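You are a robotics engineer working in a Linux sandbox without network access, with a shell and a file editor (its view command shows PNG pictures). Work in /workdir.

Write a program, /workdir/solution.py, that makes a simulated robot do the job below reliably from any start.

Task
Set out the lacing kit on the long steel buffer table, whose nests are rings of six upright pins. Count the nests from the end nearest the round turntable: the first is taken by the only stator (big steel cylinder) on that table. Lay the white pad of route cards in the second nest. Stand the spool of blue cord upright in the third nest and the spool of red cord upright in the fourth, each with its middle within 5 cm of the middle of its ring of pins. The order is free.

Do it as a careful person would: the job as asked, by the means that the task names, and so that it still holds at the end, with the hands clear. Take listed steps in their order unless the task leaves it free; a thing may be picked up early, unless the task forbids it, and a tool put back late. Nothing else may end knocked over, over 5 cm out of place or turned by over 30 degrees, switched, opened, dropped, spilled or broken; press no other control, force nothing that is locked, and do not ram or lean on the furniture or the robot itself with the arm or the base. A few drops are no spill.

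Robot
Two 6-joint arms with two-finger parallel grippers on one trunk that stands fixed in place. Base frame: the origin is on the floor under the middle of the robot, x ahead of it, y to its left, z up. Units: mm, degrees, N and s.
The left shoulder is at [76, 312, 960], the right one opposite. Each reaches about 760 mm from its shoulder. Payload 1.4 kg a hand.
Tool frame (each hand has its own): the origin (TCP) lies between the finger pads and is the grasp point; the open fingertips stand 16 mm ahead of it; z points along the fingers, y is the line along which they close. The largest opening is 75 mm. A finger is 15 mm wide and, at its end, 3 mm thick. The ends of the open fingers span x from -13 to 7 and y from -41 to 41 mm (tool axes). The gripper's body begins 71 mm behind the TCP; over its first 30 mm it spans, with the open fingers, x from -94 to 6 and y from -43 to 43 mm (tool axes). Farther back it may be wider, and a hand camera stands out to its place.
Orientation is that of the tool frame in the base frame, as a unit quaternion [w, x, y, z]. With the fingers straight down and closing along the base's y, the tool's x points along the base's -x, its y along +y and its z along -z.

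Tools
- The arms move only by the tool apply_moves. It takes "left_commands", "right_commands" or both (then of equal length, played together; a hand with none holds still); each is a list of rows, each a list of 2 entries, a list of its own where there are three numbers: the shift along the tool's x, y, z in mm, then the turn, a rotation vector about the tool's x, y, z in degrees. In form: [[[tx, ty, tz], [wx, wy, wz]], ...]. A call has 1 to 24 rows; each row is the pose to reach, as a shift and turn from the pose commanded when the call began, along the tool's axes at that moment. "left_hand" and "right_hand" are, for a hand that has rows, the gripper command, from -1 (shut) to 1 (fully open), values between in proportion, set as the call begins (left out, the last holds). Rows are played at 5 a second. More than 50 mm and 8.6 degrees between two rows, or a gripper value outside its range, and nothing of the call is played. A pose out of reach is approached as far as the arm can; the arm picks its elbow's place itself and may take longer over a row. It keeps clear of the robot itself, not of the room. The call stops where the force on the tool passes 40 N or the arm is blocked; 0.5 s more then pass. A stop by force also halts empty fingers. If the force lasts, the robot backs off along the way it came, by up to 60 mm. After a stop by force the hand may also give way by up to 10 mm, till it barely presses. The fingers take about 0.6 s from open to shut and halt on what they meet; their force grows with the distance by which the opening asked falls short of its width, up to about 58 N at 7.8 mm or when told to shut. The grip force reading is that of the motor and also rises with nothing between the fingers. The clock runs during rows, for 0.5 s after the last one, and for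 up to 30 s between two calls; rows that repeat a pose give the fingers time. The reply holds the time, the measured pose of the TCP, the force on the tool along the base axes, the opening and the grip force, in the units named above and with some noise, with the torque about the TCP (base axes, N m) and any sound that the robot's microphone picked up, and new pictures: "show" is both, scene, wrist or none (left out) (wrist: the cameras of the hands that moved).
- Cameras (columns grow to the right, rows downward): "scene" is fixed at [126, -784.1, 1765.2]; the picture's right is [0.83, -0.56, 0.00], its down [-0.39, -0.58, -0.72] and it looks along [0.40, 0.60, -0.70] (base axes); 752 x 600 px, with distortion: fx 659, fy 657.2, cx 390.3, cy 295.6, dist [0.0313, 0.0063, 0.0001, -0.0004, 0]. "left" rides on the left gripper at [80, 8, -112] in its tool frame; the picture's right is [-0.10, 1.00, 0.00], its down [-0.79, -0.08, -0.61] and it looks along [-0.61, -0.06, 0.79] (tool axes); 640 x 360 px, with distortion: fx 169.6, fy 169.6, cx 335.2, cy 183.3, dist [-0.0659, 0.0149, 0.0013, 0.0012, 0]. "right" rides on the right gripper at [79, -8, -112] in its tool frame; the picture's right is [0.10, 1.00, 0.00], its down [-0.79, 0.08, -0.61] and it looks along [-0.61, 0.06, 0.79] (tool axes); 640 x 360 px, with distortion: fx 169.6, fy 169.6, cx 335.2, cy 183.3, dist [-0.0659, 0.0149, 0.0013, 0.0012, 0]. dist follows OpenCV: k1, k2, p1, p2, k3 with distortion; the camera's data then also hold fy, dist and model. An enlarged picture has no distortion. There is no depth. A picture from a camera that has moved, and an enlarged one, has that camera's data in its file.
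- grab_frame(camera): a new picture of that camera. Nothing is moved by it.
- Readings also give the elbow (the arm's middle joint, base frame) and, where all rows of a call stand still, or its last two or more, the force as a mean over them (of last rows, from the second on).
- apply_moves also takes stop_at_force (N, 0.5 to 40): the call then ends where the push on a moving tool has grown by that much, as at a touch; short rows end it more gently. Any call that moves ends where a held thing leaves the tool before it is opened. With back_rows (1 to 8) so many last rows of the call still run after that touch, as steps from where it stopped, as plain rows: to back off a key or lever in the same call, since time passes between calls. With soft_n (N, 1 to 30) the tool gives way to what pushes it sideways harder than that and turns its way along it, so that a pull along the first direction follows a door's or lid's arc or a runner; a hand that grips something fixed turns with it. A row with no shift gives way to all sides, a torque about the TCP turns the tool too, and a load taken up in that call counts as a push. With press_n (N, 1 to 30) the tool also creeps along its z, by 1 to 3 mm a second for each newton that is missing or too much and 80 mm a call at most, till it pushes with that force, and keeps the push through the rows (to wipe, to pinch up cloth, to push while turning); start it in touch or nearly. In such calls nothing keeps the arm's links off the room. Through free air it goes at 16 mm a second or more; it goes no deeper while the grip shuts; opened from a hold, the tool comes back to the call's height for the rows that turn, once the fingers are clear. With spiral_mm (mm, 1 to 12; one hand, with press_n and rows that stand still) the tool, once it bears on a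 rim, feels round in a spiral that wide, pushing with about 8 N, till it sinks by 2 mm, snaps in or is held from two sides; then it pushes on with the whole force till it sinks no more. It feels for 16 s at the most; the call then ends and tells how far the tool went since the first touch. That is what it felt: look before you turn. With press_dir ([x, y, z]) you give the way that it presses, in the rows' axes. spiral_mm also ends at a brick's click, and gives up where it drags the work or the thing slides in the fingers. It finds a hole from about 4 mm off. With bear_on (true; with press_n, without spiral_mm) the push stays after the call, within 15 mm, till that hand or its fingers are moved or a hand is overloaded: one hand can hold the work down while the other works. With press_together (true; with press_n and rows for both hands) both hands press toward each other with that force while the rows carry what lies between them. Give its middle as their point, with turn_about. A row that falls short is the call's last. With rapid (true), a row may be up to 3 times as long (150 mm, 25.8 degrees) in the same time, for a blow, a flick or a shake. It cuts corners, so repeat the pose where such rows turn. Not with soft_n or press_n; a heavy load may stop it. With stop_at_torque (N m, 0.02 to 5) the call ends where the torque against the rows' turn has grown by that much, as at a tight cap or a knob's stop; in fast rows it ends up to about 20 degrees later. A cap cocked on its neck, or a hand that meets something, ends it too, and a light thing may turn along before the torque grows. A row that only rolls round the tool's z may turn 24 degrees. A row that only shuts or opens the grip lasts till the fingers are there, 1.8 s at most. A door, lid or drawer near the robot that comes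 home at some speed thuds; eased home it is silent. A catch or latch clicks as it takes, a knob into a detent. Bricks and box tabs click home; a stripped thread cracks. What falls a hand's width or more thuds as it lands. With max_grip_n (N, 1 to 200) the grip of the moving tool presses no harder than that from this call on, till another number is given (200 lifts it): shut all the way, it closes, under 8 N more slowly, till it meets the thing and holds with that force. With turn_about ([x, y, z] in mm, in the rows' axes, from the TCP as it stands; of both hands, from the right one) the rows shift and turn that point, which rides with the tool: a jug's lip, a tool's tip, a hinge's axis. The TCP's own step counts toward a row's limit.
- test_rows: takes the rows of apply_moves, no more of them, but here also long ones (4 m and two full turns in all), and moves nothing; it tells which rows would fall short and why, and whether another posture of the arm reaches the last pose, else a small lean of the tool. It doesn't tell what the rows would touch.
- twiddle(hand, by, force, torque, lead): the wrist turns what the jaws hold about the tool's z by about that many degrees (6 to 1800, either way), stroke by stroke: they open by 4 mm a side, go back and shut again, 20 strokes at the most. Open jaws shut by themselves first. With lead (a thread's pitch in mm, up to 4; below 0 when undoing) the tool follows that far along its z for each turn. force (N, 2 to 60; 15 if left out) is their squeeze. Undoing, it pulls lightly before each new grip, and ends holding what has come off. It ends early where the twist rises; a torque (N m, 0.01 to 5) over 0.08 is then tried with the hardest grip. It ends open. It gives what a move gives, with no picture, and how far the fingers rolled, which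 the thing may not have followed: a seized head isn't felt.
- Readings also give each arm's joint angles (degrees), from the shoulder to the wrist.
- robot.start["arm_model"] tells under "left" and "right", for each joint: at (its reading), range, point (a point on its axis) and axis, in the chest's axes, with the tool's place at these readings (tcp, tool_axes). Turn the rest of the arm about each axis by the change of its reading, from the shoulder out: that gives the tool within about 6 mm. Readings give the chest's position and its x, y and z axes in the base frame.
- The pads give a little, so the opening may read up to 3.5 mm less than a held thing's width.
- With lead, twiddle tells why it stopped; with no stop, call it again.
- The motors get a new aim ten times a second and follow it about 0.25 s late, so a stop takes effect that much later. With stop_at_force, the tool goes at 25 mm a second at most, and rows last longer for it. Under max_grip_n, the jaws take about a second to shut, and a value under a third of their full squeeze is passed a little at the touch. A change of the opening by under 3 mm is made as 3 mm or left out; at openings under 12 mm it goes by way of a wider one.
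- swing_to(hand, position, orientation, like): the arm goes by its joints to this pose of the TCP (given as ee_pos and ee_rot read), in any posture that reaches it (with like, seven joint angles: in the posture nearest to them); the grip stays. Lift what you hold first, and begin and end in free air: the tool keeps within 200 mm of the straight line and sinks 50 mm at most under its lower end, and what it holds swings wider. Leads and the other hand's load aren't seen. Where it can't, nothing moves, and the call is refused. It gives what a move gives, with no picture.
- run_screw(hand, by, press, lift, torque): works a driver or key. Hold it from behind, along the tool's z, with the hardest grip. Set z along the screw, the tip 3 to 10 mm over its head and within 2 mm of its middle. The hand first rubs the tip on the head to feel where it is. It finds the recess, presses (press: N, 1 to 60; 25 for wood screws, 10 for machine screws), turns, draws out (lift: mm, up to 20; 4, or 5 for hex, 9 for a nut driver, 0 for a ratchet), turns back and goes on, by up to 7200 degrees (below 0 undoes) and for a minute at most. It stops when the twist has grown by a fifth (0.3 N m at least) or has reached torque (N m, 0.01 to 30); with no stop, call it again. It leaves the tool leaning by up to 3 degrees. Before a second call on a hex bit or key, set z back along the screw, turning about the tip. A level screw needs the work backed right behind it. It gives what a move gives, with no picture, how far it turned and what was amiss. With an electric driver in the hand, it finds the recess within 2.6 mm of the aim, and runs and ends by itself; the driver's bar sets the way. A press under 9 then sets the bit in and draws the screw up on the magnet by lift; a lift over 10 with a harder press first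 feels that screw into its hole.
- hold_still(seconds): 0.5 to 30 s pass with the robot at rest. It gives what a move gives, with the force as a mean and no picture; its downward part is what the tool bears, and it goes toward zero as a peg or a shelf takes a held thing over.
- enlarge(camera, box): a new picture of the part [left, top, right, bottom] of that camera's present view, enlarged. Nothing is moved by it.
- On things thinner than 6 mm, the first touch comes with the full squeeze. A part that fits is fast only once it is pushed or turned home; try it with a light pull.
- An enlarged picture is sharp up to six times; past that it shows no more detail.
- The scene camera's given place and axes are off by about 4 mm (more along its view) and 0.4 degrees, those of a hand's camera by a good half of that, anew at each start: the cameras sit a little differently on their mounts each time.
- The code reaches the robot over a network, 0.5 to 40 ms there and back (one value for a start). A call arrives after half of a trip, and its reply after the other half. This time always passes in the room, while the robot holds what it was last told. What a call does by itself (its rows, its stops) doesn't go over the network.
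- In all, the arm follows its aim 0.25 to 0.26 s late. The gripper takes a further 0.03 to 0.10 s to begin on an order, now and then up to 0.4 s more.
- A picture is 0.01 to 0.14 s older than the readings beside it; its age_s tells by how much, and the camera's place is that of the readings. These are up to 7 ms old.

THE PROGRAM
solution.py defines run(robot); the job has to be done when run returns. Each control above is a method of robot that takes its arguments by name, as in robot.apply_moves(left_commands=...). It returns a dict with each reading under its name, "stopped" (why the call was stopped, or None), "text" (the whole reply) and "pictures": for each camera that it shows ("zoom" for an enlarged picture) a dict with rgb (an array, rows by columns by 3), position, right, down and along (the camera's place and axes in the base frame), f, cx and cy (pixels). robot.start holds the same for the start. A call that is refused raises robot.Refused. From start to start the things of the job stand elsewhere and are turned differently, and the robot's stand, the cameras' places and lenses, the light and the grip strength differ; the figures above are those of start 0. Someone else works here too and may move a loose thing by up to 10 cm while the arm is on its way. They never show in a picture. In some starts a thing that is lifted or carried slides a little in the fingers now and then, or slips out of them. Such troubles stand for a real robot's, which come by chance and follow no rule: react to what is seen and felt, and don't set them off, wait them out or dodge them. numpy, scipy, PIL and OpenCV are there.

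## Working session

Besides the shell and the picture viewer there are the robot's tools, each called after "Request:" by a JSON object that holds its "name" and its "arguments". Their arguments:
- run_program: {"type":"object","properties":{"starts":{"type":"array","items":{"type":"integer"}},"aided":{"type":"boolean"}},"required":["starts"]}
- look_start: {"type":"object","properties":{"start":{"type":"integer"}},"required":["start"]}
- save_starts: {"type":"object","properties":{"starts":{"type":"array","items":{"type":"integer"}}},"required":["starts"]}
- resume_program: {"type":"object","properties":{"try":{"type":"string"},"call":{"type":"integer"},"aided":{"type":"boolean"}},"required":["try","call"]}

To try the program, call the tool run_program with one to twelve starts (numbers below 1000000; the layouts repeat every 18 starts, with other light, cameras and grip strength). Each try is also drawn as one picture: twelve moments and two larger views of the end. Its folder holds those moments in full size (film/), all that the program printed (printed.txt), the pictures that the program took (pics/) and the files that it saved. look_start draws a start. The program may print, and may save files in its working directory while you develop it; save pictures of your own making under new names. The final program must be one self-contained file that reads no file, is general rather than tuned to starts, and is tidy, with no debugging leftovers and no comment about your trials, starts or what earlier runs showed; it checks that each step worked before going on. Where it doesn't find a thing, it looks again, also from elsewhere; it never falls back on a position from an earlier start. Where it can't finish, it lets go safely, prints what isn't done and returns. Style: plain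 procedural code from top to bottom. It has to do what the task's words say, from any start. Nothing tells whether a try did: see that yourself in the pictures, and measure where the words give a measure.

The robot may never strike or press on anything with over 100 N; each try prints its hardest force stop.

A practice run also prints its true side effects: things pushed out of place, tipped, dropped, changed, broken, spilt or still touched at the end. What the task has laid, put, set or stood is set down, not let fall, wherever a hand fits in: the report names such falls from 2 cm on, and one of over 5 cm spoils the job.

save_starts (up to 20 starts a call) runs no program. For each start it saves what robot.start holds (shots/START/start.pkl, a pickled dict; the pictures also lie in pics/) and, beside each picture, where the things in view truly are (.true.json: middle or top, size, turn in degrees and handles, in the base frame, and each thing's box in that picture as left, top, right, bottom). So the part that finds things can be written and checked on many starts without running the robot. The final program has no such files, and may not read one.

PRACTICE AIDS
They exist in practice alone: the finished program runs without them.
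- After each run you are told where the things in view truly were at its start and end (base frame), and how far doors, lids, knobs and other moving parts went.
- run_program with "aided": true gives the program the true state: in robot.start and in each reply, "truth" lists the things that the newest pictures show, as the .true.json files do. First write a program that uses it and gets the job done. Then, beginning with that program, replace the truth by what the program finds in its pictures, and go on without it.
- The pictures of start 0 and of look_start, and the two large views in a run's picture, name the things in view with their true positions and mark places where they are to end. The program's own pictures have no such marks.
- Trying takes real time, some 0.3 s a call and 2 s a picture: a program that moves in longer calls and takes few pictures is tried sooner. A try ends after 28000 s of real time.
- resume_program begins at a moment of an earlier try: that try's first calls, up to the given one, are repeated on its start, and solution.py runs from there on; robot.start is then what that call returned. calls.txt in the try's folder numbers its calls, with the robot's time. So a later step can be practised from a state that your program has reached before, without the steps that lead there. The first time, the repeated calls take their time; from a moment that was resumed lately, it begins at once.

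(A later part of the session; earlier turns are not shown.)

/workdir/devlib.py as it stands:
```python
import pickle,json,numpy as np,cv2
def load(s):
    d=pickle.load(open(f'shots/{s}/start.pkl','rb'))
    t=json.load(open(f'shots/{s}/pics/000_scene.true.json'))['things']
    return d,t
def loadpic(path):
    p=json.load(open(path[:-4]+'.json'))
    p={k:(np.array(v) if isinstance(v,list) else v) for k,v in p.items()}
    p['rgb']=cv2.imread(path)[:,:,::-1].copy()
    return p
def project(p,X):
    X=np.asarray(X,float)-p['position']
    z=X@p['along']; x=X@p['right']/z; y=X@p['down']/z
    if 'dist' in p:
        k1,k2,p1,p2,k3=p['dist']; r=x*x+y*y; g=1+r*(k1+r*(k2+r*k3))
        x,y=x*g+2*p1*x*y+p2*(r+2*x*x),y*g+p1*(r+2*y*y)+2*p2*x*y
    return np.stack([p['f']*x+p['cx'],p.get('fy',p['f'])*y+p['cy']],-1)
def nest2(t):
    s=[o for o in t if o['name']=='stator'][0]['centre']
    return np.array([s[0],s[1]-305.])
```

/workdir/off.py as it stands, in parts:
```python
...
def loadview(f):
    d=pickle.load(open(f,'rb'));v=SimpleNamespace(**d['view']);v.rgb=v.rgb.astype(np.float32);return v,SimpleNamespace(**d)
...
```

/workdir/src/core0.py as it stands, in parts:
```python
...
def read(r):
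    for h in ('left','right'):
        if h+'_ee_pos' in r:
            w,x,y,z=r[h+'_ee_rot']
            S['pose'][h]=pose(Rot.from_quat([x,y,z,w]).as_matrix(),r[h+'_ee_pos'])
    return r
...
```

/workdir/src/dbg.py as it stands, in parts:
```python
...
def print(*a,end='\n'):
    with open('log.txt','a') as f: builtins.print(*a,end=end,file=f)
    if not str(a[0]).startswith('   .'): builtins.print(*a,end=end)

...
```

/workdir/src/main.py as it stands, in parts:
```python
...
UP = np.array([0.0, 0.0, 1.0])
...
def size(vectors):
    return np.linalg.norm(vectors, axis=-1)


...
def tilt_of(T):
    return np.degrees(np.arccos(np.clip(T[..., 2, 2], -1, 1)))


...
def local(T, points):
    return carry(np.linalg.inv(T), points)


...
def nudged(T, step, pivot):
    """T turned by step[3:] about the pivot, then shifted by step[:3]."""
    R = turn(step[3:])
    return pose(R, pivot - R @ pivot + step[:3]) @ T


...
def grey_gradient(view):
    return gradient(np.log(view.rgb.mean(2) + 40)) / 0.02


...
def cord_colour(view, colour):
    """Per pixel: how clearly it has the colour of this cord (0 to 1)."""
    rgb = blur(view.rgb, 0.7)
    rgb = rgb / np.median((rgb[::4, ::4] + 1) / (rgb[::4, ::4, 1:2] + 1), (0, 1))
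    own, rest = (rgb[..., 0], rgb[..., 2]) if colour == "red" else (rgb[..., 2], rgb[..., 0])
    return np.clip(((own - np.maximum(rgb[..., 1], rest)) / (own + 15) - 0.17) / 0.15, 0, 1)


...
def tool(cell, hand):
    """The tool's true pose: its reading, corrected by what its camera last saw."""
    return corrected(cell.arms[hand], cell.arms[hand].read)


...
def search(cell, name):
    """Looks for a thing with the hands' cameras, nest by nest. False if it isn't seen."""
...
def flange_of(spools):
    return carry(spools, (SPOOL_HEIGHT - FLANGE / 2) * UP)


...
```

View /workdir/runs/047_start36/film.png

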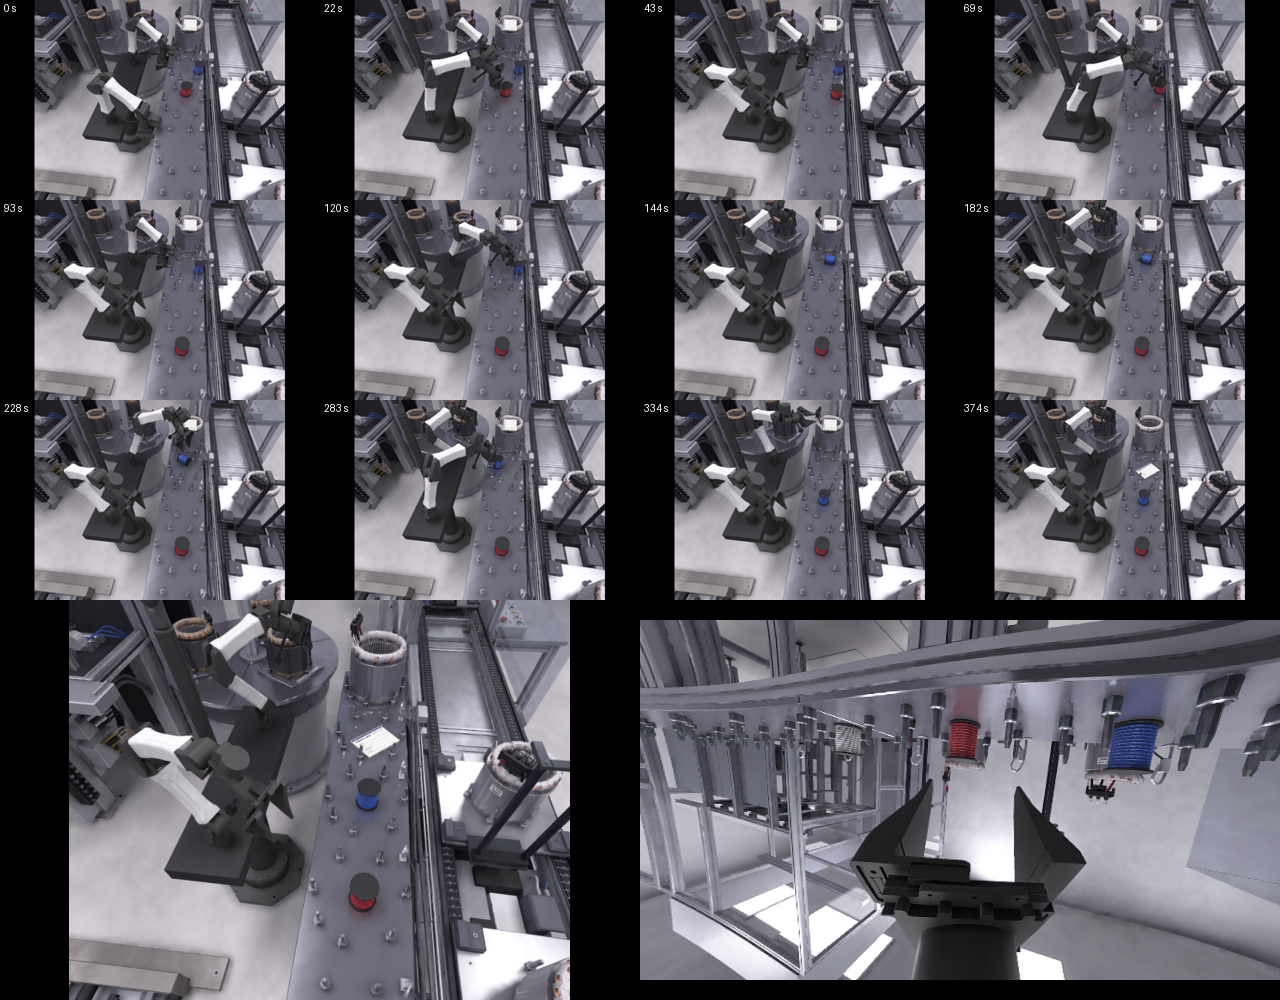

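```bash
cd /workdir; ls runs/047_start45; grep -n "puts the blue" -B45 runs/047_start45/log.txt | cut -c1-230
```

```text
calls.txt
film
film.png
log.txt
pics
printed.txt
solution.py
state001_move_spool.pkl
state016_stand_spool.pkl
state022_move_spool.pkl
state039_stand_spool.pkl
state043_move_spool.pkl
state053_stand_spool.pkl
state065_move_spool.pkl
state085_move_spool.pkl
state098_stand_spool.pkl
state105_move_spool.pkl
state121_stand_spool.pkl
state128_stand_spool.pkl
state135_stand_spool.pkl
state147_move_spool.pkl
state159_stand_spool.pkl
state171_move_pad.pkl
state187_lay_pad.pkl
view001.pkl
view002.pkl
view003.pkl
view004.pkl
view005.pkl
view006.pkl
view007.pkl
view008.pkl
view009.pkl
view010.pkl
view011.pkl
view012.pkl
view013.pkl
view014.pkl
view015.pkl
view016.pkl
view017.pkl
view018.pkl
view019.pkl
view020.pkl
view021.pkl
view022.pkl
view023.pkl
view024.pkl
view025.pkl
view026.pkl
view027.pkl
view028.pkl
view029.pkl
view030.pkl
view031.pkl
view032.pkl
view033.pkl
view034.pkl
view035.pkl
view036.pkl
view037.pkl
view038.pkl
view039.pkl
view040.pkl
view041.pkl
view042.pkl
view043.pkl
view044.pkl
194-   . find blue [ 480.7 -140.8  998.6] tilt 0 yaw 0 rel [ 0.3 53.6 -1.4]
195-   . follow right True go [ 34.3 -12.  -24.6  -0.6   0.1  -0. ] miss [-2.4 -0.6 -2.9 -0.4  0.8 -0.3] slack 40
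196-   . follow right True go [ 2.4  0.6  2.9  0.4 -0.8  0.3] miss [ 1.1  0.9 -0.8 -0.2 -0.2  0. ] slack 40
197-   . take_hold True w 66.6 f 16.2 at [ 481.2 -140.  1053.1] inhand [41.5 -1.5 35.6]
198-   . carrying_pose relief 3.0 tilt 2.9
199-   . follow right True go [ 0.5  0.2 91.9 -0.9 -3.  -0. ] miss [-1.2 -0.8 -8.3  0.4  1.6  0.5] slack 20
200-   . stand_spool at call 121
201-   . carrying_pose relief 3.0 tilt 2.7
202-   . plan_route z 1140 1142 ends 30 54 least 31
203-   . follow right True go [ -4.1 -53.3  10.9   0.6  -3.   35.3] miss [ -0.    0.1 -12.8  -0.6   2.4  -0.3] slack 40
204-   . view024   . hand_view right True tool [ 477.3 -196.4 1130.1] off [-10.4   9.8  -1.2] tw [ 2.   0.6 -4.5] w 68.7
205-   . check_spool True flange [-17.   -1.5 -13. ] [ 477.7 -197.1 1075.4] tilt 1 yaw 35
206-   . follow right True go [  2.1   3.2 -57.3  -0.5  -0.9   0.3] miss [ 4.5  0.1 11.3  0.5 -1.7  0.1] slack 54
207-   . view025   . hand_view right True tool [ 484.4 -194.6 1083.9] off [-10.6   8.1  -1.7] tw [ 2.1  0.3 -4.3] w 68.7
208-   . check_spool True flange [-17.   -1.5 -13. ] [ 487.5 -195.2 1029.3] tilt 2 yaw 35
209-   . follow right True go [ -5.    1.6 -19.1  -0.7   1.9   0.1] miss [ 7.7 -0.3 18.   0.4 -3.6 -0. ] slack 56
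210-   . lower_till_it_bears at [ 488.3 -192.9 1082.7] low 23.5 w 68.7
211-   . view026   . hand_view right True tool [ 488.8 -192.6 1083.2] off [-9.8  8.4 -0.9] tw [ 2.   0.4 -4.2] w 68.7
212-   . check_spool True flange [-17.   -1.5 -13. ] [ 493.9 -193.3 1028.7] tilt 4 yaw 35
213-   . stand_spool at call 128
214-   . carrying_pose relief 3.0 tilt 2.7
215-   . plan_route z 1115 1120 ends 24 54 least 24
216-   . follow right True go [-9.9 -2.2 62.1  0.1  1.3  0.1] miss [ -7.6  -1.4 -24.8  -1.    5.   -0.1] slack 41
217-   . view027   . hand_view right True tool [ 470.4 -196.1 1120.9] off [-10.4   8.7  -0.4] tw [ 2.   0.5 -4.4] w 68.7
218-   . check_spool True flange [-17.   -1.5 -13. ] [ 469.5 -197.8 1066.3] tilt 2 yaw 35
219-   . follow right True go [  9.    3.  -48.1   0.4  -2.4  -0.1] miss [ 3.9  0.1 11.   0.6 -1.5  0.1] slack 54
220-   . view028   . hand_view right True tool [ 483.9 -192.5 1083.7] off [-9.8  8.  -0.5] tw [ 1.9  0.4 -4.2] w 68.4
221-   . check_spool True flange [-17.   -1.5 -13. ] [ 486.7 -193.1 1029.1] tilt 2 yaw 35
222-   . follow right True go [ -4.4  -0.6 -18.9  -0.6   1.6  -0. ] miss [ 5.   1.6 18.3  0.7 -3.6  0. ] slack 56
223-   . lower_till_it_bears at [ 484.6 -191.5 1083.1] low 24.1 w 68.4
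224-   . view029   . hand_view right True tool [ 484.9 -191.9 1083.2] off [-10.    8.   -0.6] tw [ 2.1  0.3 -4.2] w 68.4
225-   . check_spool True flange [-17.   -1.5 -13. ] [ 489.7 -192.4 1028.8] tilt 4 yaw 35
226-   . stand_spool at call 135
227-   . carrying_pose relief 3.0 tilt 2.7
228-   . plan_route z 1106 1130 ends 24 54 least 25
229-   . follow right True go [-6.  -2.9 62.   0.   1.1  0.2] miss [ -8.1   1.3 -34.   -1.6   6.5   0.4] slack 41
230-   . view030   . hand_view right True tool [ 469.5 -192.2 1111.2] off [-10.9   9.3  -0.4] tw [ 2.   0.4 -4.6] w 68.4
231-   . check_spool True flange [-17.   -1.5 -13. ] [ 467.  -194.5 1056.6] tilt 4 yaw 36
232-   . follow right True go [ 10.   -0.9 -38.3   1.1  -4.   -0.9] miss [ 4.4  2.6  9.8  0.3 -1.2  0.5] slack 54
233-   . view031   . hand_view right True tool [ 484.3 -189.6 1082.6] off [-10.8  10.   -0.5] tw [ 2.   0.3 -4.4] w 68.4
234-   . check_spool True flange [-17.   -1.5 -13. ] [ 486.8 -190.4 1028. ] tilt 1 yaw 36
235-   . follow right True go [ -4.8  -3.5 -17.8  -0.5   1.3  -0.4] miss [ 5.6  3.2 17.3  0.8 -3.2  0.2] slack 56
236-   . lower_till_it_bears at [ 485.3 -190.  1082.1] low 23.2 w 68.4
237-   . view032   . hand_view right True tool [ 485.6 -189.5 1082.4] off [-10.6  10.   -0.5] tw [ 1.9  0.2 -4.4] w 68.4
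238-   . check_spool True flange [-17.   -1.5 -13. ] [ 490.  -189.9 1027.9] tilt 4 yaw 36
239:The right hand puts the blue spool down where it is
```

```bash
cd /workdir; cat t29.py; export OMP_NUM_THREADS=1; python t29.py 047_start45:24 047_start45:25 047_start45:26 047_start45:18
```

```text
exec(open('off.py').read())
ims=[]
for a in sys.argv[1:]:
    r,n=a.split(':');v,d=loadview(f'runs/{r}/view{int(n):03d}.pkl')
    im=draw(v,[(d.table,table_outline,(0,255,0))],1);im=cv2.resize(im,None,fx=1.2,fy=1.2);cv2.putText(im,a,(5,15),0,0.5,(0,255,255));ims.append(im)
while len(ims)%2: ims.append(ims[0]*0)
cv2.imwrite('pics/a.png',np.vstack([np.hstack(ims[i:i+2]) for i in range(0,len(ims),2)]))
```

View /workdir/pics/a.png

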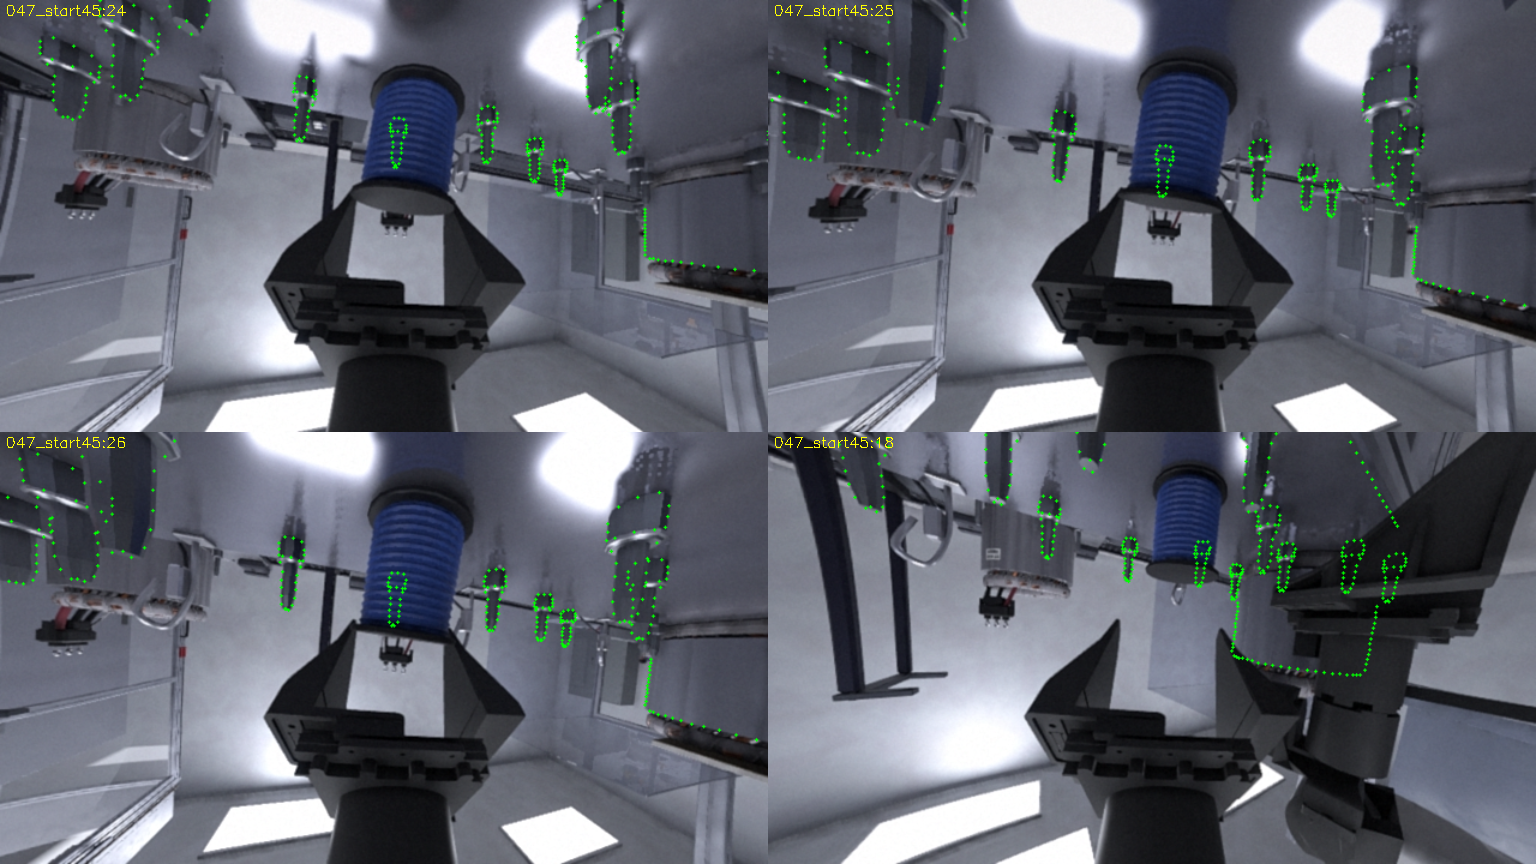

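```bash
cd /workdir; cat off.py; cat > t56.py <<'EOF'
exec(open('off.py').read())
import time,glob
for a in sys.argv[1:]:
    r,n=a.split(':');view,d=loadview(f'runs/{r}/view{int(n):03d}.pkl')
    if d['load'] not in ('red','blue'): continue
    T0=d['tool']@d['in_hand'];axle=d['tool'][:3,1]
    fit=partial(fit_spool,view,grey_gradient(view),cord_colour(view,d['load']))
    for slide in (0,13,26):
        t=time.time();out=[]
        for ang in (0,-15,15,-30,30):
            T=nudged(T0,np.r_[-slide*UP,ang*axle],flange_of(T0))
            out.append(fit(T,flange_of(T),[5,5,5,6,6,6]))
        T,s=max(out,key=lambda f:f[1])
        print(a,slide,[round(o[1],2) for o in out],local(d['tool'],flange_of(T)).round(),'tilt',tilt_of(T).round(),'z',T[2,3].round(),round(time.time()-t,1))
EOF
export OMP_NUM_THREADS=1; python t56.py 047_start45:24 047_start45:25 047_start45:26 047_start45:27 047_start45:30
```

```text
exec(open('src/main.py').read())
import devlib as D,time,sys,glob,pickle
from mont import mont
np.set_printoptions(suppress=True,precision=1,linewidth=200)
_d,_t=D.load(0);MOUNT={}
for h in SIDE:
    w,x,y,z=_d[h+'_ee_rot'];MOUNT[h]=np.linalg.inv(pose(Rotation.from_quat([x,y,z,w]).as_matrix(),_d[h+'_ee_pos']))@camera_pose(_d['pictures'][h])
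def truth(s):
    _,t=D.load(s%18);c=D.nest2(t)
    sp=sorted([np.array(o['centre'])-39*UP for o in t if 'spool' in o['name'] and o['centre'][1]>-600],key=lambda c:c[1])
    return pose(position=[c[0],c[1]+305,1000]),dict(red=sp[0],blue=sp[1])
def regview(f,table):
    h='left' if 'left' in f else 'right';p=D.loadpic(f);v=as_view(p,camera_pose(p));T=v.pose@np.linalg.inv(MOUNT[h])
    t=fit_table(v,grey_gradient(v)*~hidden_by(v,T,gripper_balls(h,75)[3:])[...,None],table,carry(T,WRIST/2),[12,12,10,3,3,3])
    return None if t is None else as_view(p,table@np.linalg.inv(t)@v.pose)
def loadview(f):
    d=pickle.load(open(f,'rb'));v=SimpleNamespace(**d['view']);v.rgb=v.rgb.astype(np.float32);return v,SimpleNamespace(**d)
def draw(view,items,k=2,crop=None):
    im=cv2.resize(view.rgb[...,::-1].astype(np.uint8),None,fx=k,fy=k,interpolation=cv2.INTER_CUBIC)
    for T,outline,c in items:
        px=project(view,carry(T,outline(local(T,view.eye))[0]))
        for q in px: cv2.circle(im,tuple(((q+.5)*k-.5).round().astype(int)),1,c,-1)
    if crop is not None:
        q=(project(view,np.array([crop[0]]))[0]+.5)*k
        im=cv2.getRectSubPix(im,(crop[1]*k,crop[2]*k),(float(q[0]),float(q[1])))
    return imTraceback (most recent call last):
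  File "/workdir/t56.py", line 5, in <module>
    if d['load'] not in ('red','blue'): continue
       ~^^^^^^^^
TypeError: 'types.SimpleNamespace' object is not subscriptable
```

```bash
cd /workdir; sed -i "s/d\['\([a-z_]*\)'\]/d.\1/g" t56.py; export OMP_NUM_THREADS=1; python t56.py 047_start45:24 047_start45:25 047_start45:26 047_start45:27 047_start45:30; grep -h check_spool runs/04[4-7]_*/log.txt | awk '{print $5,$6,$7,$8}' | head -150 | paste - - - - 
```

```text
047_start45:24 0 [np.float64(0.61), np.float64(0.55), np.float64(0.59), np.float64(0.43), np.float64(0.55)] [-17.  -1. -12.] tilt 2.0 z 1075.0 0.3
047_start45:24 13 [np.float64(1.55), np.float64(1.55), np.float64(1.16), np.float64(0.88), np.float64(0.59)] [ 6. -1.  4.] tilt 8.0 z 1047.0 0.3
047_start45:24 26 [np.float64(1.53), np.float64(1.55), np.float64(1.16), np.float64(1.5), np.float64(1.24)] [ 6. -1.  4.] tilt 8.0 z 1048.0 0.3
047_start45:25 0 [np.float64(0.69), np.float64(0.58), np.float64(0.66), np.float64(0.53), np.float64(0.5)] [-17.  -1. -11.] tilt 3.0 z 1028.0 0.3
047_start45:25 13 [np.float64(1.48), np.float64(1.09), np.float64(1.48), np.float64(0.9), np.float64(0.61)] [ 4. -1.  4.] tilt 4.0 z 1003.0 0.3
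047_start45:25 26 [np.float64(1.48), np.float64(1.04), np.float64(1.48), np.float64(1.04), np.float64(1.36)] [ 4. -1.  4.] tilt 5.0 z 1003.0 0.3
047_start45:26 0 [np.float64(0.73), np.float64(0.6), np.float64(0.66), np.float64(0.56), np.float64(0.68)] [-17.  -1. -11.] tilt 4.0 z 1028.0 0.3
047_start45:26 13 [np.float64(1.38), np.float64(1.05), np.float64(1.48), np.float64(0.98), np.float64(0.63)] [ 5. -1.  3.] tilt 4.0 z 1001.0 0.3
047_start45:26 26 [np.float64(1.38), np.float64(1.17), np.float64(1.41), np.float64(0.83), np.float64(1.4)] [ 3. -1.  3.] tilt 5.0 z 1004.0 0.3
047_start45:27 0 [np.float64(0.68), np.float64(0.6), np.float64(0.64), np.float64(0.55), np.float64(0.58)] [-17.  -1. -11.] tilt 3.0 z 1065.0 0.3
047_start45:27 13 [np.float64(1.42), np.float64(0.95), np.float64(1.4), np.float64(0.91), np.float64(0.69)] [ 4. -1.  4.] tilt 9.0 z 1040.0 0.3
047_start45:27 26 [np.float64(1.39), np.float64(1.2), np.float64(1.44), np.float64(0.91), np.float64(1.39)] [ 3. -1.  2.] tilt 9.0 z 1042.0 0.3
047_start45:30 0 [np.float64(0.71), np.float64(0.62), np.float64(0.69), np.float64(0.57), np.float64(0.54)] [-17.  -1. -11.] tilt 3.0 z 1055.0 0.3
047_start45:30 13 [np.float64(1.48), np.float64(1.18), np.float64(1.45), np.float64(0.88), np.float64(0.66)] [ 3. -1.  2.] tilt 9.0 z 1032.0 0.3
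047_start45:30 26 [np.float64(1.45), np.float64(1.18), np.float64(1.46), np.float64(1.16), np.float64(1.35)] [ 4. -1.  2.] tilt 10.0 z 1032.0 0.3
[-14. -0.6 -10.9] [	[-13.5 -0.6 -11.7] [	[-12.1 -0.7 -12.4] [	[-13.1 -0.9 -11.1] [
[ 0.2 -0.4 -9.5]	[ -0. -1.3 -10.8]	[-15.7 -0.6 -10.4] [	[-15.7 -0.6 -10.4] [
[-15.7 -0.6 -10.4] [	[ 3.3 0.3 -7.3]	[ 4.5 -1. 9.4]	[ 7.1 -0.7 1.
[ 7.6 -2.4 -0.8]	[-15.3 -1.2 -12.1] [	[-15. -1.2 -12.4] [	[ 7.7 -1.3 5.7]
[ 7.8 -1.3 4.9]	[-10.3 0.5 -14.3] [	[-17.1 0.3 -7.3] [	[-15.3 0.5 -8.8] [
[ -9.2 1. -13.5]	[-5.1 -3.7 -4.7] [	[-5.4 -3.4 -3.7] [	[-15.4 -3.4 -8.9] [
[-15.9 -3.4 -9.9] [	[-10.3 -2.8 -11.4] [	[-10.5 -2.7 -10.9] [	[-15.5 -3.3 -9.8] [
[-14.9 -3.3 -8.9] [	[ -8. 0.4 -13.1]	[ -8.6 0.9 -11.7]	[ 0.7 -0.1 -5.1]
[ 3.5 -1.6 -9.6]	[-10.7 0.1 -14.7] [	[-11.2 0.6 -14. ]	[-15.5 0.3 -13. ]
[-16. 0.3 -13.7] [	[-18.4 -0.6 -9. ]	[-18.3 -0.1 -11. ]	[-19.3 -0.4 -9.9] [
[-16.1 0.6 -11.9] [	[-18.2 0.4 -10.1] [	[-17.6 0.2 -10.4] [	[-16.7 -1.3 -11.5] [
[-15.4 -1.3 -11.8] [	[-15.8 -1.3 -10.5] [	[-17.1 -0.9 -9.2] [	[-17.2 -1.3 -9.6] [
[-17.5 -0.5 -11.8] [	[-18.2 -1.4 -10.3] [	[-19.3 0.4 -11. ]	[-19.3 0.4 -11. ]
[-19.3 0.4 -11. ]	[-19.3 0.4 -11. ]	[-19.3 0.4 -11. ]	[-19.3 0.4 -11. ]
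[-19.3 0.4 -11. ]	[-19.3 0.4 -11. ]	[-19.3 0.4 -11. ]	[-19.2 0.8 -9.7] [
[-10.9 1.1 -15.1] [	[-10.8 1.5 -14.5] [	[-16.7 0.2 -12.7] [	[-16.8 0.2 -12.6] [
[-14.8 1.1 -15.9] [	[-16.7 0.3 -10. ]	[-11.2 0.7 -17. ]	[-11.4 -0.1 -17. ]
[-16.4 0.8 -11.5] [	[-17.7 -0.1 -6.9] [	[-18.2 1.5 -6.9] [	[-12.7 -0.6 -13.5] [
[-12.6 -0.7 -13.2] [	[-20.2 -0.7 -9.3] [	[-18. 0.4 -12.6] [	[-18. 0.4 -12.6] [
[-18. 0.4 -12.6] [	[-18. 0.4 -12.6] [	[-18. 0.4 -12.6] [	[-18. 0.4 -12.6] [
[-18. 0.4 -12.6] [	[-18. 0.4 -12.6] [	[-18. 0.4 -12.6] [	[-16.7 2.1 -12.2] [
[-17.3 2.1 -12.6] [	[-19.6 -1.1 -12.2] [	[-19.6 -1.1 -12.2] [	[-19.6 -1.1 -12.2] [
[-19.6 -1.1 -12.2] [	[-19.6 -1.1 -12.2] [	[-19.6 -1.1 -12.2] [	[-19.6 -1.1 -12.2] [
[-19.6 -1.1 -12.2] [	[-19.6 -1.1 -12.2] [	[-18.1 1.8 -12.5] [	[-16.6 1.9 -11.5] [
[-17.8 1.9 -13.3] [	[-14.9 1.9 -9.5] [	[-19.3 -4.5 -11.7] [	[-17. -3.2 -9.4] [
[-18.9 -3.3 -13.3] [	[-19.8 -3.2 -12.5] [	[-16.1 -3.2 -5.8] [	[-15. -3.3 -6.2] [
[-18.1 -3.5 -6.9] [	[ -8.8 -2.8 -11.2]	[ -6.2 0.2 -13.4]	[ -6.7 0.9 -12.8]
[-16.1 0.2 -11.2] [	[-15.4 0. -11. ]	[-6. -0.7 -2.6] [	[-5.7 -0.8 -3. ]
[-13.7 0.2 -12.3] [	[-13.2 -0. -12.6] [	[-18.3 -0.3 -12.6] [	[-16.1 0.3 -12.3] [
[-15.8 0.5 -14.9] [	[-16. -0.2 -13.9] [	[-16.9 0.2 -12.3] [	[-18.3 1.3 -9.1] [
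[-12.9 0.2 -14.3] [	[-15.7 1.3 -9.2] [	[ -4.3 0.5 -12.9]	[ -4. 3.5 -13.6]
[-16.8 3.4 -9.6] [	[-17.5 3.2 -8.8] [	[-13.1 3.2 -14.9] [	[-16.7 2.3 -7.4] [
[5.7 2.7 9.1] [	[5.8 3. 9.1] [	[-13.7 3.2 -11.2] [	[-16.3 2.7 -2.9] [
[-20.6 2.5 -8. ]	[-11.3 3.1 -15. ]	[-11.8 3.2 -14.5] [	[-16. -0.5 -7.5] [
[-16.7 -1. -6.9] [	[-11.1 0. -9.3] [	[-12. -0.1 -9.2] [	[-14.9 0.2 -7.9] [
[-14.2 0.5 -12.2] [	[ -7.2 -1.6 -11.7]	[ -7.8 -1.8 -11.	[-16. 0.4 -11.2] [
[-16. 0.3 -11.4] [	[-2.6 -1.4 -4.5] [	[-2.5 -1.8 -4.5] [	[-14.9 -0.2 -10.5] [
[-14.6 -0.2 -10.6] [	[-15. -1.2 -10.7] [		
```

```bash
cd /workdir; grep -l "down where it is" runs/0[2-4]*/log.txt; cat > t57.py <<'EOF'
exec(open('off.py').read())
import re
n=0;bad=0
for f in sorted(glob.glob('runs/04[4-7]_*/view*.pkl')):
    view,d=loadview(f)
    if d.load not in ('red','blue') or not 64<d.width<73: continue
    T0=d.tool@d.in_hand;axle=d.tool[:3,1]
    fit=partial(fit_spool,view,grey_gradient(view),cord_colour(view,d.load))
    res=[]
    for slide in (0,20):
        out=[]
        for ang in (0,-15,15,-30,30):
            T=nudged(T0,np.r_[-slide*UP,ang*axle],flange_of(T0))
            out.append(fit(T,flange_of(T),[5,5,5,6,6,6]))
        res.append(max(out,key=lambda f:f[1]))
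    n+=1
    a,b=res
    if a[1]<1.25 or size(flange_of(a[0])-flange_of(b[0]))>5 and b[1]>a[1]-0.15:
        print(f[5:],*[f"| {s:.2f} {local(d.tool,flange_of(T)).round()} tilt {tilt_of(T):.0f} z {T[2,3]:.0f}" for T,s in res])
print(n)
EOF
export OMP_NUM_THREADS=1; python t57.py
```

```text
runs/025_start52/log.txt
runs/026_start52/log.txt
runs/043_start1/log.txt
runs/047_start45/log.txt
044_start0/view035.pkl | 0.79 [-11.   1. -19.] tilt 20 z 1100 | 1.48 [ 4. -1.  5.] tilt 9 z 1073
044_start0/view036.pkl | 0.70 [-27.  -4. -24.] tilt 1 z 1045 | 1.58 [ 5. -1.  9.] tilt 3 z 999
044_start0/view037.pkl | 0.82 [-15.  -1.  -8.] tilt 5 z 1026 | 1.53 [ 6. -1.  9.] tilt 2 z 1000
044_start0/view038.pkl | 1.06 [ 3.  0. -7.] tilt 18 z 1047 | 1.51 [6. 0. 5.] tilt 4 z 1035
044_start7/view006.pkl | 1.60 [-18.  -0. -11.] tilt 2 z 1027 | 1.51 [-17.   0.  -5.] tilt 3 z 1023
045_start0/view010.pkl | 1.56 [-15.  -1. -12.] tilt 2 z 1025 | 1.45 [-16.  -1.  -5.] tilt 8 z 1022
045_start0/view027.pkl | 0.64 [-18.  -1. -11.] tilt 3 z 1078 | 1.46 [6. 0. 9.] tilt 2 z 1047
045_start0/view035.pkl | 1.51 [-19.  -2.  -4.] tilt 5 z 994 | 1.51 [-19.  -2. -10.] tilt 3 z 998
045_start0/view040.pkl | 0.74 [-14.  -4. -23.] tilt 2 z 1088 | 1.56 [ 6. -1.  2.] tilt 10 z 1062
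045_start0/view041.pkl | 0.75 [-22.  -3. -17.] tilt 9 z 1035 | 1.54 [ 7. -1.  3.] tilt 6 z 1001
045_start0/view042.pkl | 0.81 [-15.  -4. -22.] tilt 6 z 1031 | 1.56 [ 6. -1.  4.] tilt 8 z 1002
045_start0/view043.pkl | 0.79 [-13.  -4. -21.] tilt 10 z 1058 | 1.57 [ 7. -1.  1.] tilt 7 z 1030
045_start0/view044.pkl | 0.75 [-22.  -3. -17.] tilt 10 z 1037 | 1.57 [ 7. -1.  1.] tilt 8 z 1002
045_start0/view045.pkl | 0.77 [-17.  -4. -24.] tilt 6 z 1034 | 1.55 [ 6. -1.  3.] tilt 9 z 1002
045_start0/view046.pkl | 0.77 [ -9.  -4. -22.] tilt 12 z 1049 | 1.53 [ 7. -1.  3.] tilt 6 z 1022
045_start0/view047.pkl | 0.78 [-23.  -3. -17.] tilt 8 z 1036 | 1.55 [ 6. -1.  2.] tilt 7 z 1001
045_start0/view048.pkl | 0.76 [-17.  -4. -22.] tilt 7 z 1033 | 1.56 [ 6. -1.  2.] tilt 9 z 1002
045_start0/view053.pkl | 0.83 [-19.  -3. -14.] tilt 3 z 1083 | 1.57 [-0. -1.  4.] tilt 3 z 1057
045_start1/view027.pkl | 1.61 [-16.   0. -12.] tilt 0 z 998 | 1.50 [-19.  -0.  -7.] tilt 6 z 998
045_start1/view058.pkl | 1.58 [-13.  -1. -13.] tilt 1 z 1015 | 1.49 [-13.   0.  -7.] tilt 7 z 1013
045_start1/view068.pkl | 0.80 [-18.  -0. -13.] tilt 7 z 1084 | 1.50 [ 8.  0. -1.] tilt 8 z 1056
045_start1/view069.pkl | 0.77 [-18.   1. -11.] tilt 0 z 1026 | 1.52 [ 7. -0.  1.] tilt 2 z 998
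045_start1/view070.pkl | 0.82 [-20.  -1. -17.] tilt 2 z 1030 | 1.53 [ 7. -0. -1.] tilt 2 z 999
045_start1/view071.pkl | 0.85 [-18.  -0. -14.] tilt 6 z 1059 | 1.54 [ 8.  0. -1.] tilt 1 z 1029
045_start1/view072.pkl | 0.79 [-13.  -0. -24.] tilt 9 z 1031 | 1.52 [ 8.  0. -1.] tilt 3 z 1000
045_start1/view073.pkl | 0.82 [-14.  -1. -20.] tilt 9 z 1027 | 1.53 [ 8. -0. -2.] tilt 1 z 998
045_start1/view074.pkl | 0.79 [-15.   2. -17.] tilt 4 z 1048 | 1.51 [ 7. -1. -0.] tilt 3 z 1020
045_start1/view075.pkl | 0.71 [-18.  -1. -13.] tilt 3 z 1027 | 1.47 [ 9. -0. -2.] tilt 2 z 998
045_start1/view076.pkl | 0.81 [ -7.   5. -23.] tilt 10 z 1024 | 1.50 [ 9.  0. -3.] tilt 1 z 998
045_start2/view015.pkl | 0.85 [ -6.   5. -23.] tilt 22 z 1093 | 1.50 [2. 1. 2.] tilt 10 z 1072
045_start2/view016.pkl | 0.72 [-18.  -7. -19.] tilt 10 z 1027 | 1.51 [2. 2. 1.] tilt 1 z 999
045_start2/view017.pkl | 0.86 [ -7.   6. -21.] tilt 10 z 1020 | 1.45 [2. 2. 2.] tilt 3 z 999
045_start2/view018.pkl | 0.77 [-19.  -1. -13.] tilt 8 z 1073 | 1.49 [1. 1. 2.] tilt 3 z 1047
045_start2/view019.pkl | 0.71 [-20.  -1. -11.] tilt 13 z 1025 | 1.50 [1. 2. 2.] tilt 2 z 998
045_start2/view020.pkl | 0.77 [-15.  -4. -19.] tilt 8 z 1024 | 1.53 [ 3.  1. -2.] tilt 3 z 1000
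045_start2/view021.pkl | 0.78 [-22.  -1. -15.] tilt 8 z 1067 | 1.46 [1. 1. 3.] tilt 2 z 1037
045_start2/view022.pkl | 0.73 [-16.  -4. -24.] tilt 10 z 1029 | 1.50 [2. 2. 0.] tilt 1 z 999
045_start2/view023.pkl | 0.76 [-17.  -6. -22.] tilt 12 z 1028 | 1.54 [ 3.  1. -3.] tilt 3 z 1000
045_start3/view005.pkl | 1.56 [-19.  -5. -10.] tilt 3 z 997 | 1.44 [-20.  -5.  -5.] tilt 9 z 995
045_start5/view049.pkl | 1.55 [-16.  -0. -14.] tilt 2 z 1081 | 1.43 [-18.  -1.  -3.] tilt 10 z 1078
045_start8/view021.pkl | 1.47 [-17.   3.  -9.] tilt 1 z 1020 | 1.40 [-11.   3. -11.] tilt 7 z 1019
046_start78/view013.pkl | 1.38 [-12.  -0.  -9.] tilt 1 z 1013 | 1.35 [-15.   1.  -4.] tilt 6 z 1013
046_start81/view005.pkl | 1.53 [-10.  -0. -10.] tilt 1 z 1076 | 1.43 [-12.  -1.   0.] tilt 7 z 1070
046_start83/view005.pkl | 1.49 [-16.  -1. -10.] tilt 4 z 1083 | 1.41 [-18.   2.   3.] tilt 11 z 1076
047_start42/view008.pkl | 1.38 [-1. -1. -4.] tilt 1 z 1069 | 1.24 [ 3. -1.  1.] tilt 7 z 1064
047_start45/view024.pkl | 0.61 [-17.  -1. -12.] tilt 2 z 1075 | 1.54 [ 4. -1.  5.] tilt 5 z 1048
047_start45/view025.pkl | 0.69 [-17.  -1. -11.] tilt 3 z 1028 | 1.51 [ 5. -1.  4.] tilt 5 z 1002
047_start45/view026.pkl | 0.73 [-17.  -1. -11.] tilt 4 z 1028 | 1.50 [ 5. -1.  5.] tilt 4 z 1000
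047_start45/view027.pkl | 0.68 [-17.  -1. -11.] tilt 3 z 1065 | 1.43 [ 3. -1.  3.] tilt 9 z 1042
047_start45/view028.pkl | 0.71 [-17.  -1. -11.] tilt 3 z 1028 | 1.42 [ 3. -1.  2.] tilt 6 z 1005
047_start45/view029.pkl | 0.74 [-17.  -1. -11.] tilt 4 z 1028 | 1.50 [ 6. -1.  3.] tilt 4 z 1001
047_start45/view030.pkl | 0.71 [-17.  -1. -11.] tilt 3 z 1055 | 1.46 [ 4. -1.  3.] tilt 10 z 1032
047_start45/view031.pkl | 0.69 [-17.  -1. -11.] tilt 2 z 1027 | 1.42 [ 3. -1.  2.] tilt 6 z 1003
047_start45/view032.pkl | 0.73 [-18.  -1. -12.] tilt 4 z 1028 | 1.42 [ 5. -1.  3.] tilt 5 z 1001
047_start45/view036.pkl | 1.50 [-15.  -0. -11.] tilt 2 z 1079 | 1.44 [-18.  -1.  -6.] tilt 5 z 1077
047_start47/view008.pkl | 1.48 [-18.  -3. -10.] tilt 3 z 1087 | 1.34 [-15.  -3.  -6.] tilt 6 z 1082
047_start49/view008.pkl | 1.53 [-14.   0. -15.] tilt 7 z 1093 | 1.40 [-13.  -1.  -8.] tilt 9 z 1090
047_start51/view017.pkl | 1.53 [-3. -1.  4.] tilt 8 z 1071 | 1.39 [-7.  1. 11.] tilt 14 z 1071
254
```

```bash
cd /workdir; cat > t58.py <<'EOF'
import re,glob,numpy as np
D=[];miss=0;tot=0
for f in sorted(glob.glob('runs/04[5-7]_*/log.txt')):
    L=open(f).read().split('\n')
    for i,l in enumerate(L):
        if 'stand_spool at call' in l:
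            v=[]
            for m in L[i+1:i+12]:
                if 'stand_spool at' in m or 'DROPPED' in m or 'slipped' in m: break
                g=re.search(r'hand_view \w+ (\w+) tool \[(.*?)\] off \[(.*?)\] tw \[(.*?)\]',m)
                if g: v.append((g[1]=='True',np.array(g[3].split(),float),np.array(g[4].split(),float)))
            if len(v)>=2:
                tot+=1
                if not v[0][0]: miss+=1
                elif v[1][0]: D.append(np.r_[v[0][1]-v[1][1],v[0][2]-v[1][2]])
D=np.array(D);print(tot,miss,len(D));print(np.abs(D).mean(0).round(1),np.abs(D).max(0).round(1),np.percentile(np.abs(D),90,axis=0).round(1))
EOF
python t58.py; cat t52.py | head -30; grep -h "left the tool" -A1 runs/0[2-4]*/log.txt | grep follow | awk '{print}' | cut -c1-110 | head -50
```

```text
67 2 65
[1.  1.1 0.8 0.2 0.2 0.2] [4.1 6.8 3.5 1.2 0.6 0.5] [2.1 2.  1.5 0.4 0.3 0.4]
import glob,re,numpy as np
rows=[]
for f in sorted(glob.glob('runs/0[2-4]*/log.txt')):
    r=f.split('/')[1]
    if int(r[:3])<24: continue
    L=open(f).read().split('\n');seq=''
    plan=None
    for i,l in enumerate(L):
        m=re.match(r'The (\w+) hand (takes|drags) the (?:fallen )?(red|blue)',l)
        if m: plan=m.groups()
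        m=re.search(r'take_hold True w (6[\d.]+) f ([\d.]+) at \[(.*?)\] inhand \[(.*?)\]',l)
        if not m or not plan: continue
        at=np.array(m.group(3).split(),float);ih=np.array(m.group(4).split(),float)
        fl=[x for x in L[:i] if 'find '+plan[2] in x][-1]
        tilt=int(re.search(r'tilt (\d+)',fl).group(1)) if 'tilt' in fl else -1
        out='?';row=''
        for x in L[i+1:]:
            if 'DROPPED' in x: out='d';break
            if 'left the tool' in x: row=re.search(r'row (\d+)',x).group(1)
            if 'slipped out' in x: out='S';break
            if 'lower_till' in x or x.startswith('The right hand') or x.startswith('The left hand'): out='.';break
        seq+=(plan[2][0] if tilt<10 else plan[2][0].upper())+out+row+' '
        if tilt<10: rows.append((r,plan[0],plan[2],float(m.group(1)),float(m.group(2)),at[2],*ih,out))
    if 'S' in seq: print(r,seq)
import pickle;pickle.dump(rows,open('rows.pkl','wb'))
ok=[x for x in rows if x[-1] in '.S'];print(len(ok),sum(x[-1]=='S' for x in ok))
for x in ok:
    if x[-1]=='S': print(x[0],x[1],x[2],np.round(np.array(x[3:9],float),1))
a=np.array([x[3:9] for x in ok if x[-1]=='.'],float);print(np.percentile(a,[5,25,50,75,95],0).round(1))
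   . follow left False go [  8.4  -3.9 -49.4   4.9   6.    0.3] miss [ 5.3 -0.  10.  -1.  -2.  -0.2] slack 41
   . follow right False go [  0.    0.  117.8 -25.9   4.   22.6] miss [  1.9  -0.2 -20.6   6.   -0.7  -4.6] sl
   . follow right False go [ 0.   0.  91.6  3.2 -9.5 -0. ] miss [  3.8   1.9 -13.8  -0.9   1.1   0.3] slack 54
   . follow right False go [ 0.   0.  88.3  5.1 -8.6  0. ] miss [  3.3   1.7 -10.8  -0.6   1.3   0. ] slack 46
   . follow right False go [ -48.9 -340.3   12.5    0.    -1.9  -44. ] miss [ 1.9 54.2 16.1 -0.8 -5.5  5.9] sl
   . follow right False go [  0.    0.   89.1  -0.7 -10.    0.3] miss [  3.8  -0.5 -26.5   0.3   4.3  -0.3] sl
   . follow right False go [  32.3 -337.5    8.4    0.3   -1.1  -58.8] miss [-12.   41.   16.1   3.1  -2.9  12
   . follow right False go [ -47.9 -340.9    9.    -0.1   -1.1  -43.9] miss [ 2.6 47.  15.   1.3 -4.6  7.3] sl
   . follow right False go [  24.8 -253.9    7.1    0.1   -1.2  -80.1] miss [-38.8 253.1  52.2  -2.   -5.1  77
   . follow right False go [ 0.   0.  89.7 -2.6 -9.6 -0. ] miss [  3.1  -0.8 -18.    0.4   2.6  -0.2] slack 34
   . follow right False go [ 0.   0.  89.5  4.3 -9.   0.2] miss [ 4.  -0.6 -6.7 -0.4  1.   0. ] slack 43
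   . follow left False go [ -62.2 -317.4    9.2   -0.5   -1.5  -19.9] miss [  7.7 191.5  44.1  -7.7   2.5   7.
   . follow right False go [ 0.  -0.  89.2  4.5 -8.9  0. ] miss [  4.5   1.1 -19.3  -2.    1.6  -0.1] slack 55
   . follow left False go [-76.9 -17.6  23.3  -0.6  -1.  -11.2] miss [10.5  2.2  9.1 -0.9 -2.6  1.2] slack 52
   . follow right False go [-3.3 -1.6 28.6  2.5 -3.5  0. ] miss [ 0.9  2.  -5.4 -0.3  0.9  0.2] slack 39
   . follow right False go [ 0.   0.  89.2 -4.3 -9.   0.2] miss [  2.5   3.2 -23.5   1.6   3.3   0.1] slack 25
   . follow right False go [ 20.  -79.    8.8   8.3   7.2  33.7] miss [ 28.2  18.   60.  -12.2 -19.5 -28.9] sl
   . follow left False go [ 0.   0.  90.5 -4.7 -8.8 -0. ] miss [ 3.5 -1.9 -9.7  0.6  0.8  0.2] slack 51
   . follow left False go [ -18.8 -345.3   64.2   15.   -32.8  -81.3] miss [ 11.6 325.6  22.1  -1.3   8.   39.
   . follow right False go [ 0.   0.  87.8  6.3 -7.8  0. ] miss [  3.6   1.8 -13.7  -1.    1.2  -0.1] slack 51
   . follow right False go [ 0.   0.  89.3  4.4 -9.  -0. ] miss [  5.9   1.7 -16.1  -1.3   1.2  -0.1] slack 45
   . follow left False go [-24.2 -74.9  12.4  -0.7  -1.6  -9. ] miss [ 2.1 -0.2  8.3 -0.5 -2.   0.1] slack 47
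   . follow left False go [  0.    0.  110.7  45.5 -50.1 -64.4] miss [ -4.4   2.  -62.9 -33.3  30.6  38.2] sla
   . follow left False go [ -0.5   0.3 118.6   0.3 -10.   -0.7] miss [ 2.3  1.2 -8.2 -0.8  0.5  0.2] slack 37
   . follow right False go [-0.   0.  92.1 -0.9 -2.9  0.1] miss [ 1.9  0.4 -4.4  0.8  0.6  0.4] slack 25
   . follow right False go [-0.2 -0.  86.7  3.  -5.   0.2] miss [  2.3   1.2 -10.9  -0.8   1.3   0.6] slack 41
   . follow right False go [ -72.2 -368.7   12.5    0.3   -1.1  -26.1] miss [-11.3 303.5  26.5  -0.3  -0.5  25
   . follow right False go [ 0.3  0.1 90.9  3.4 -4.9  0.1] miss [  1.5   0.1 -36.   -2.3   3.    0.1] slack 41
```

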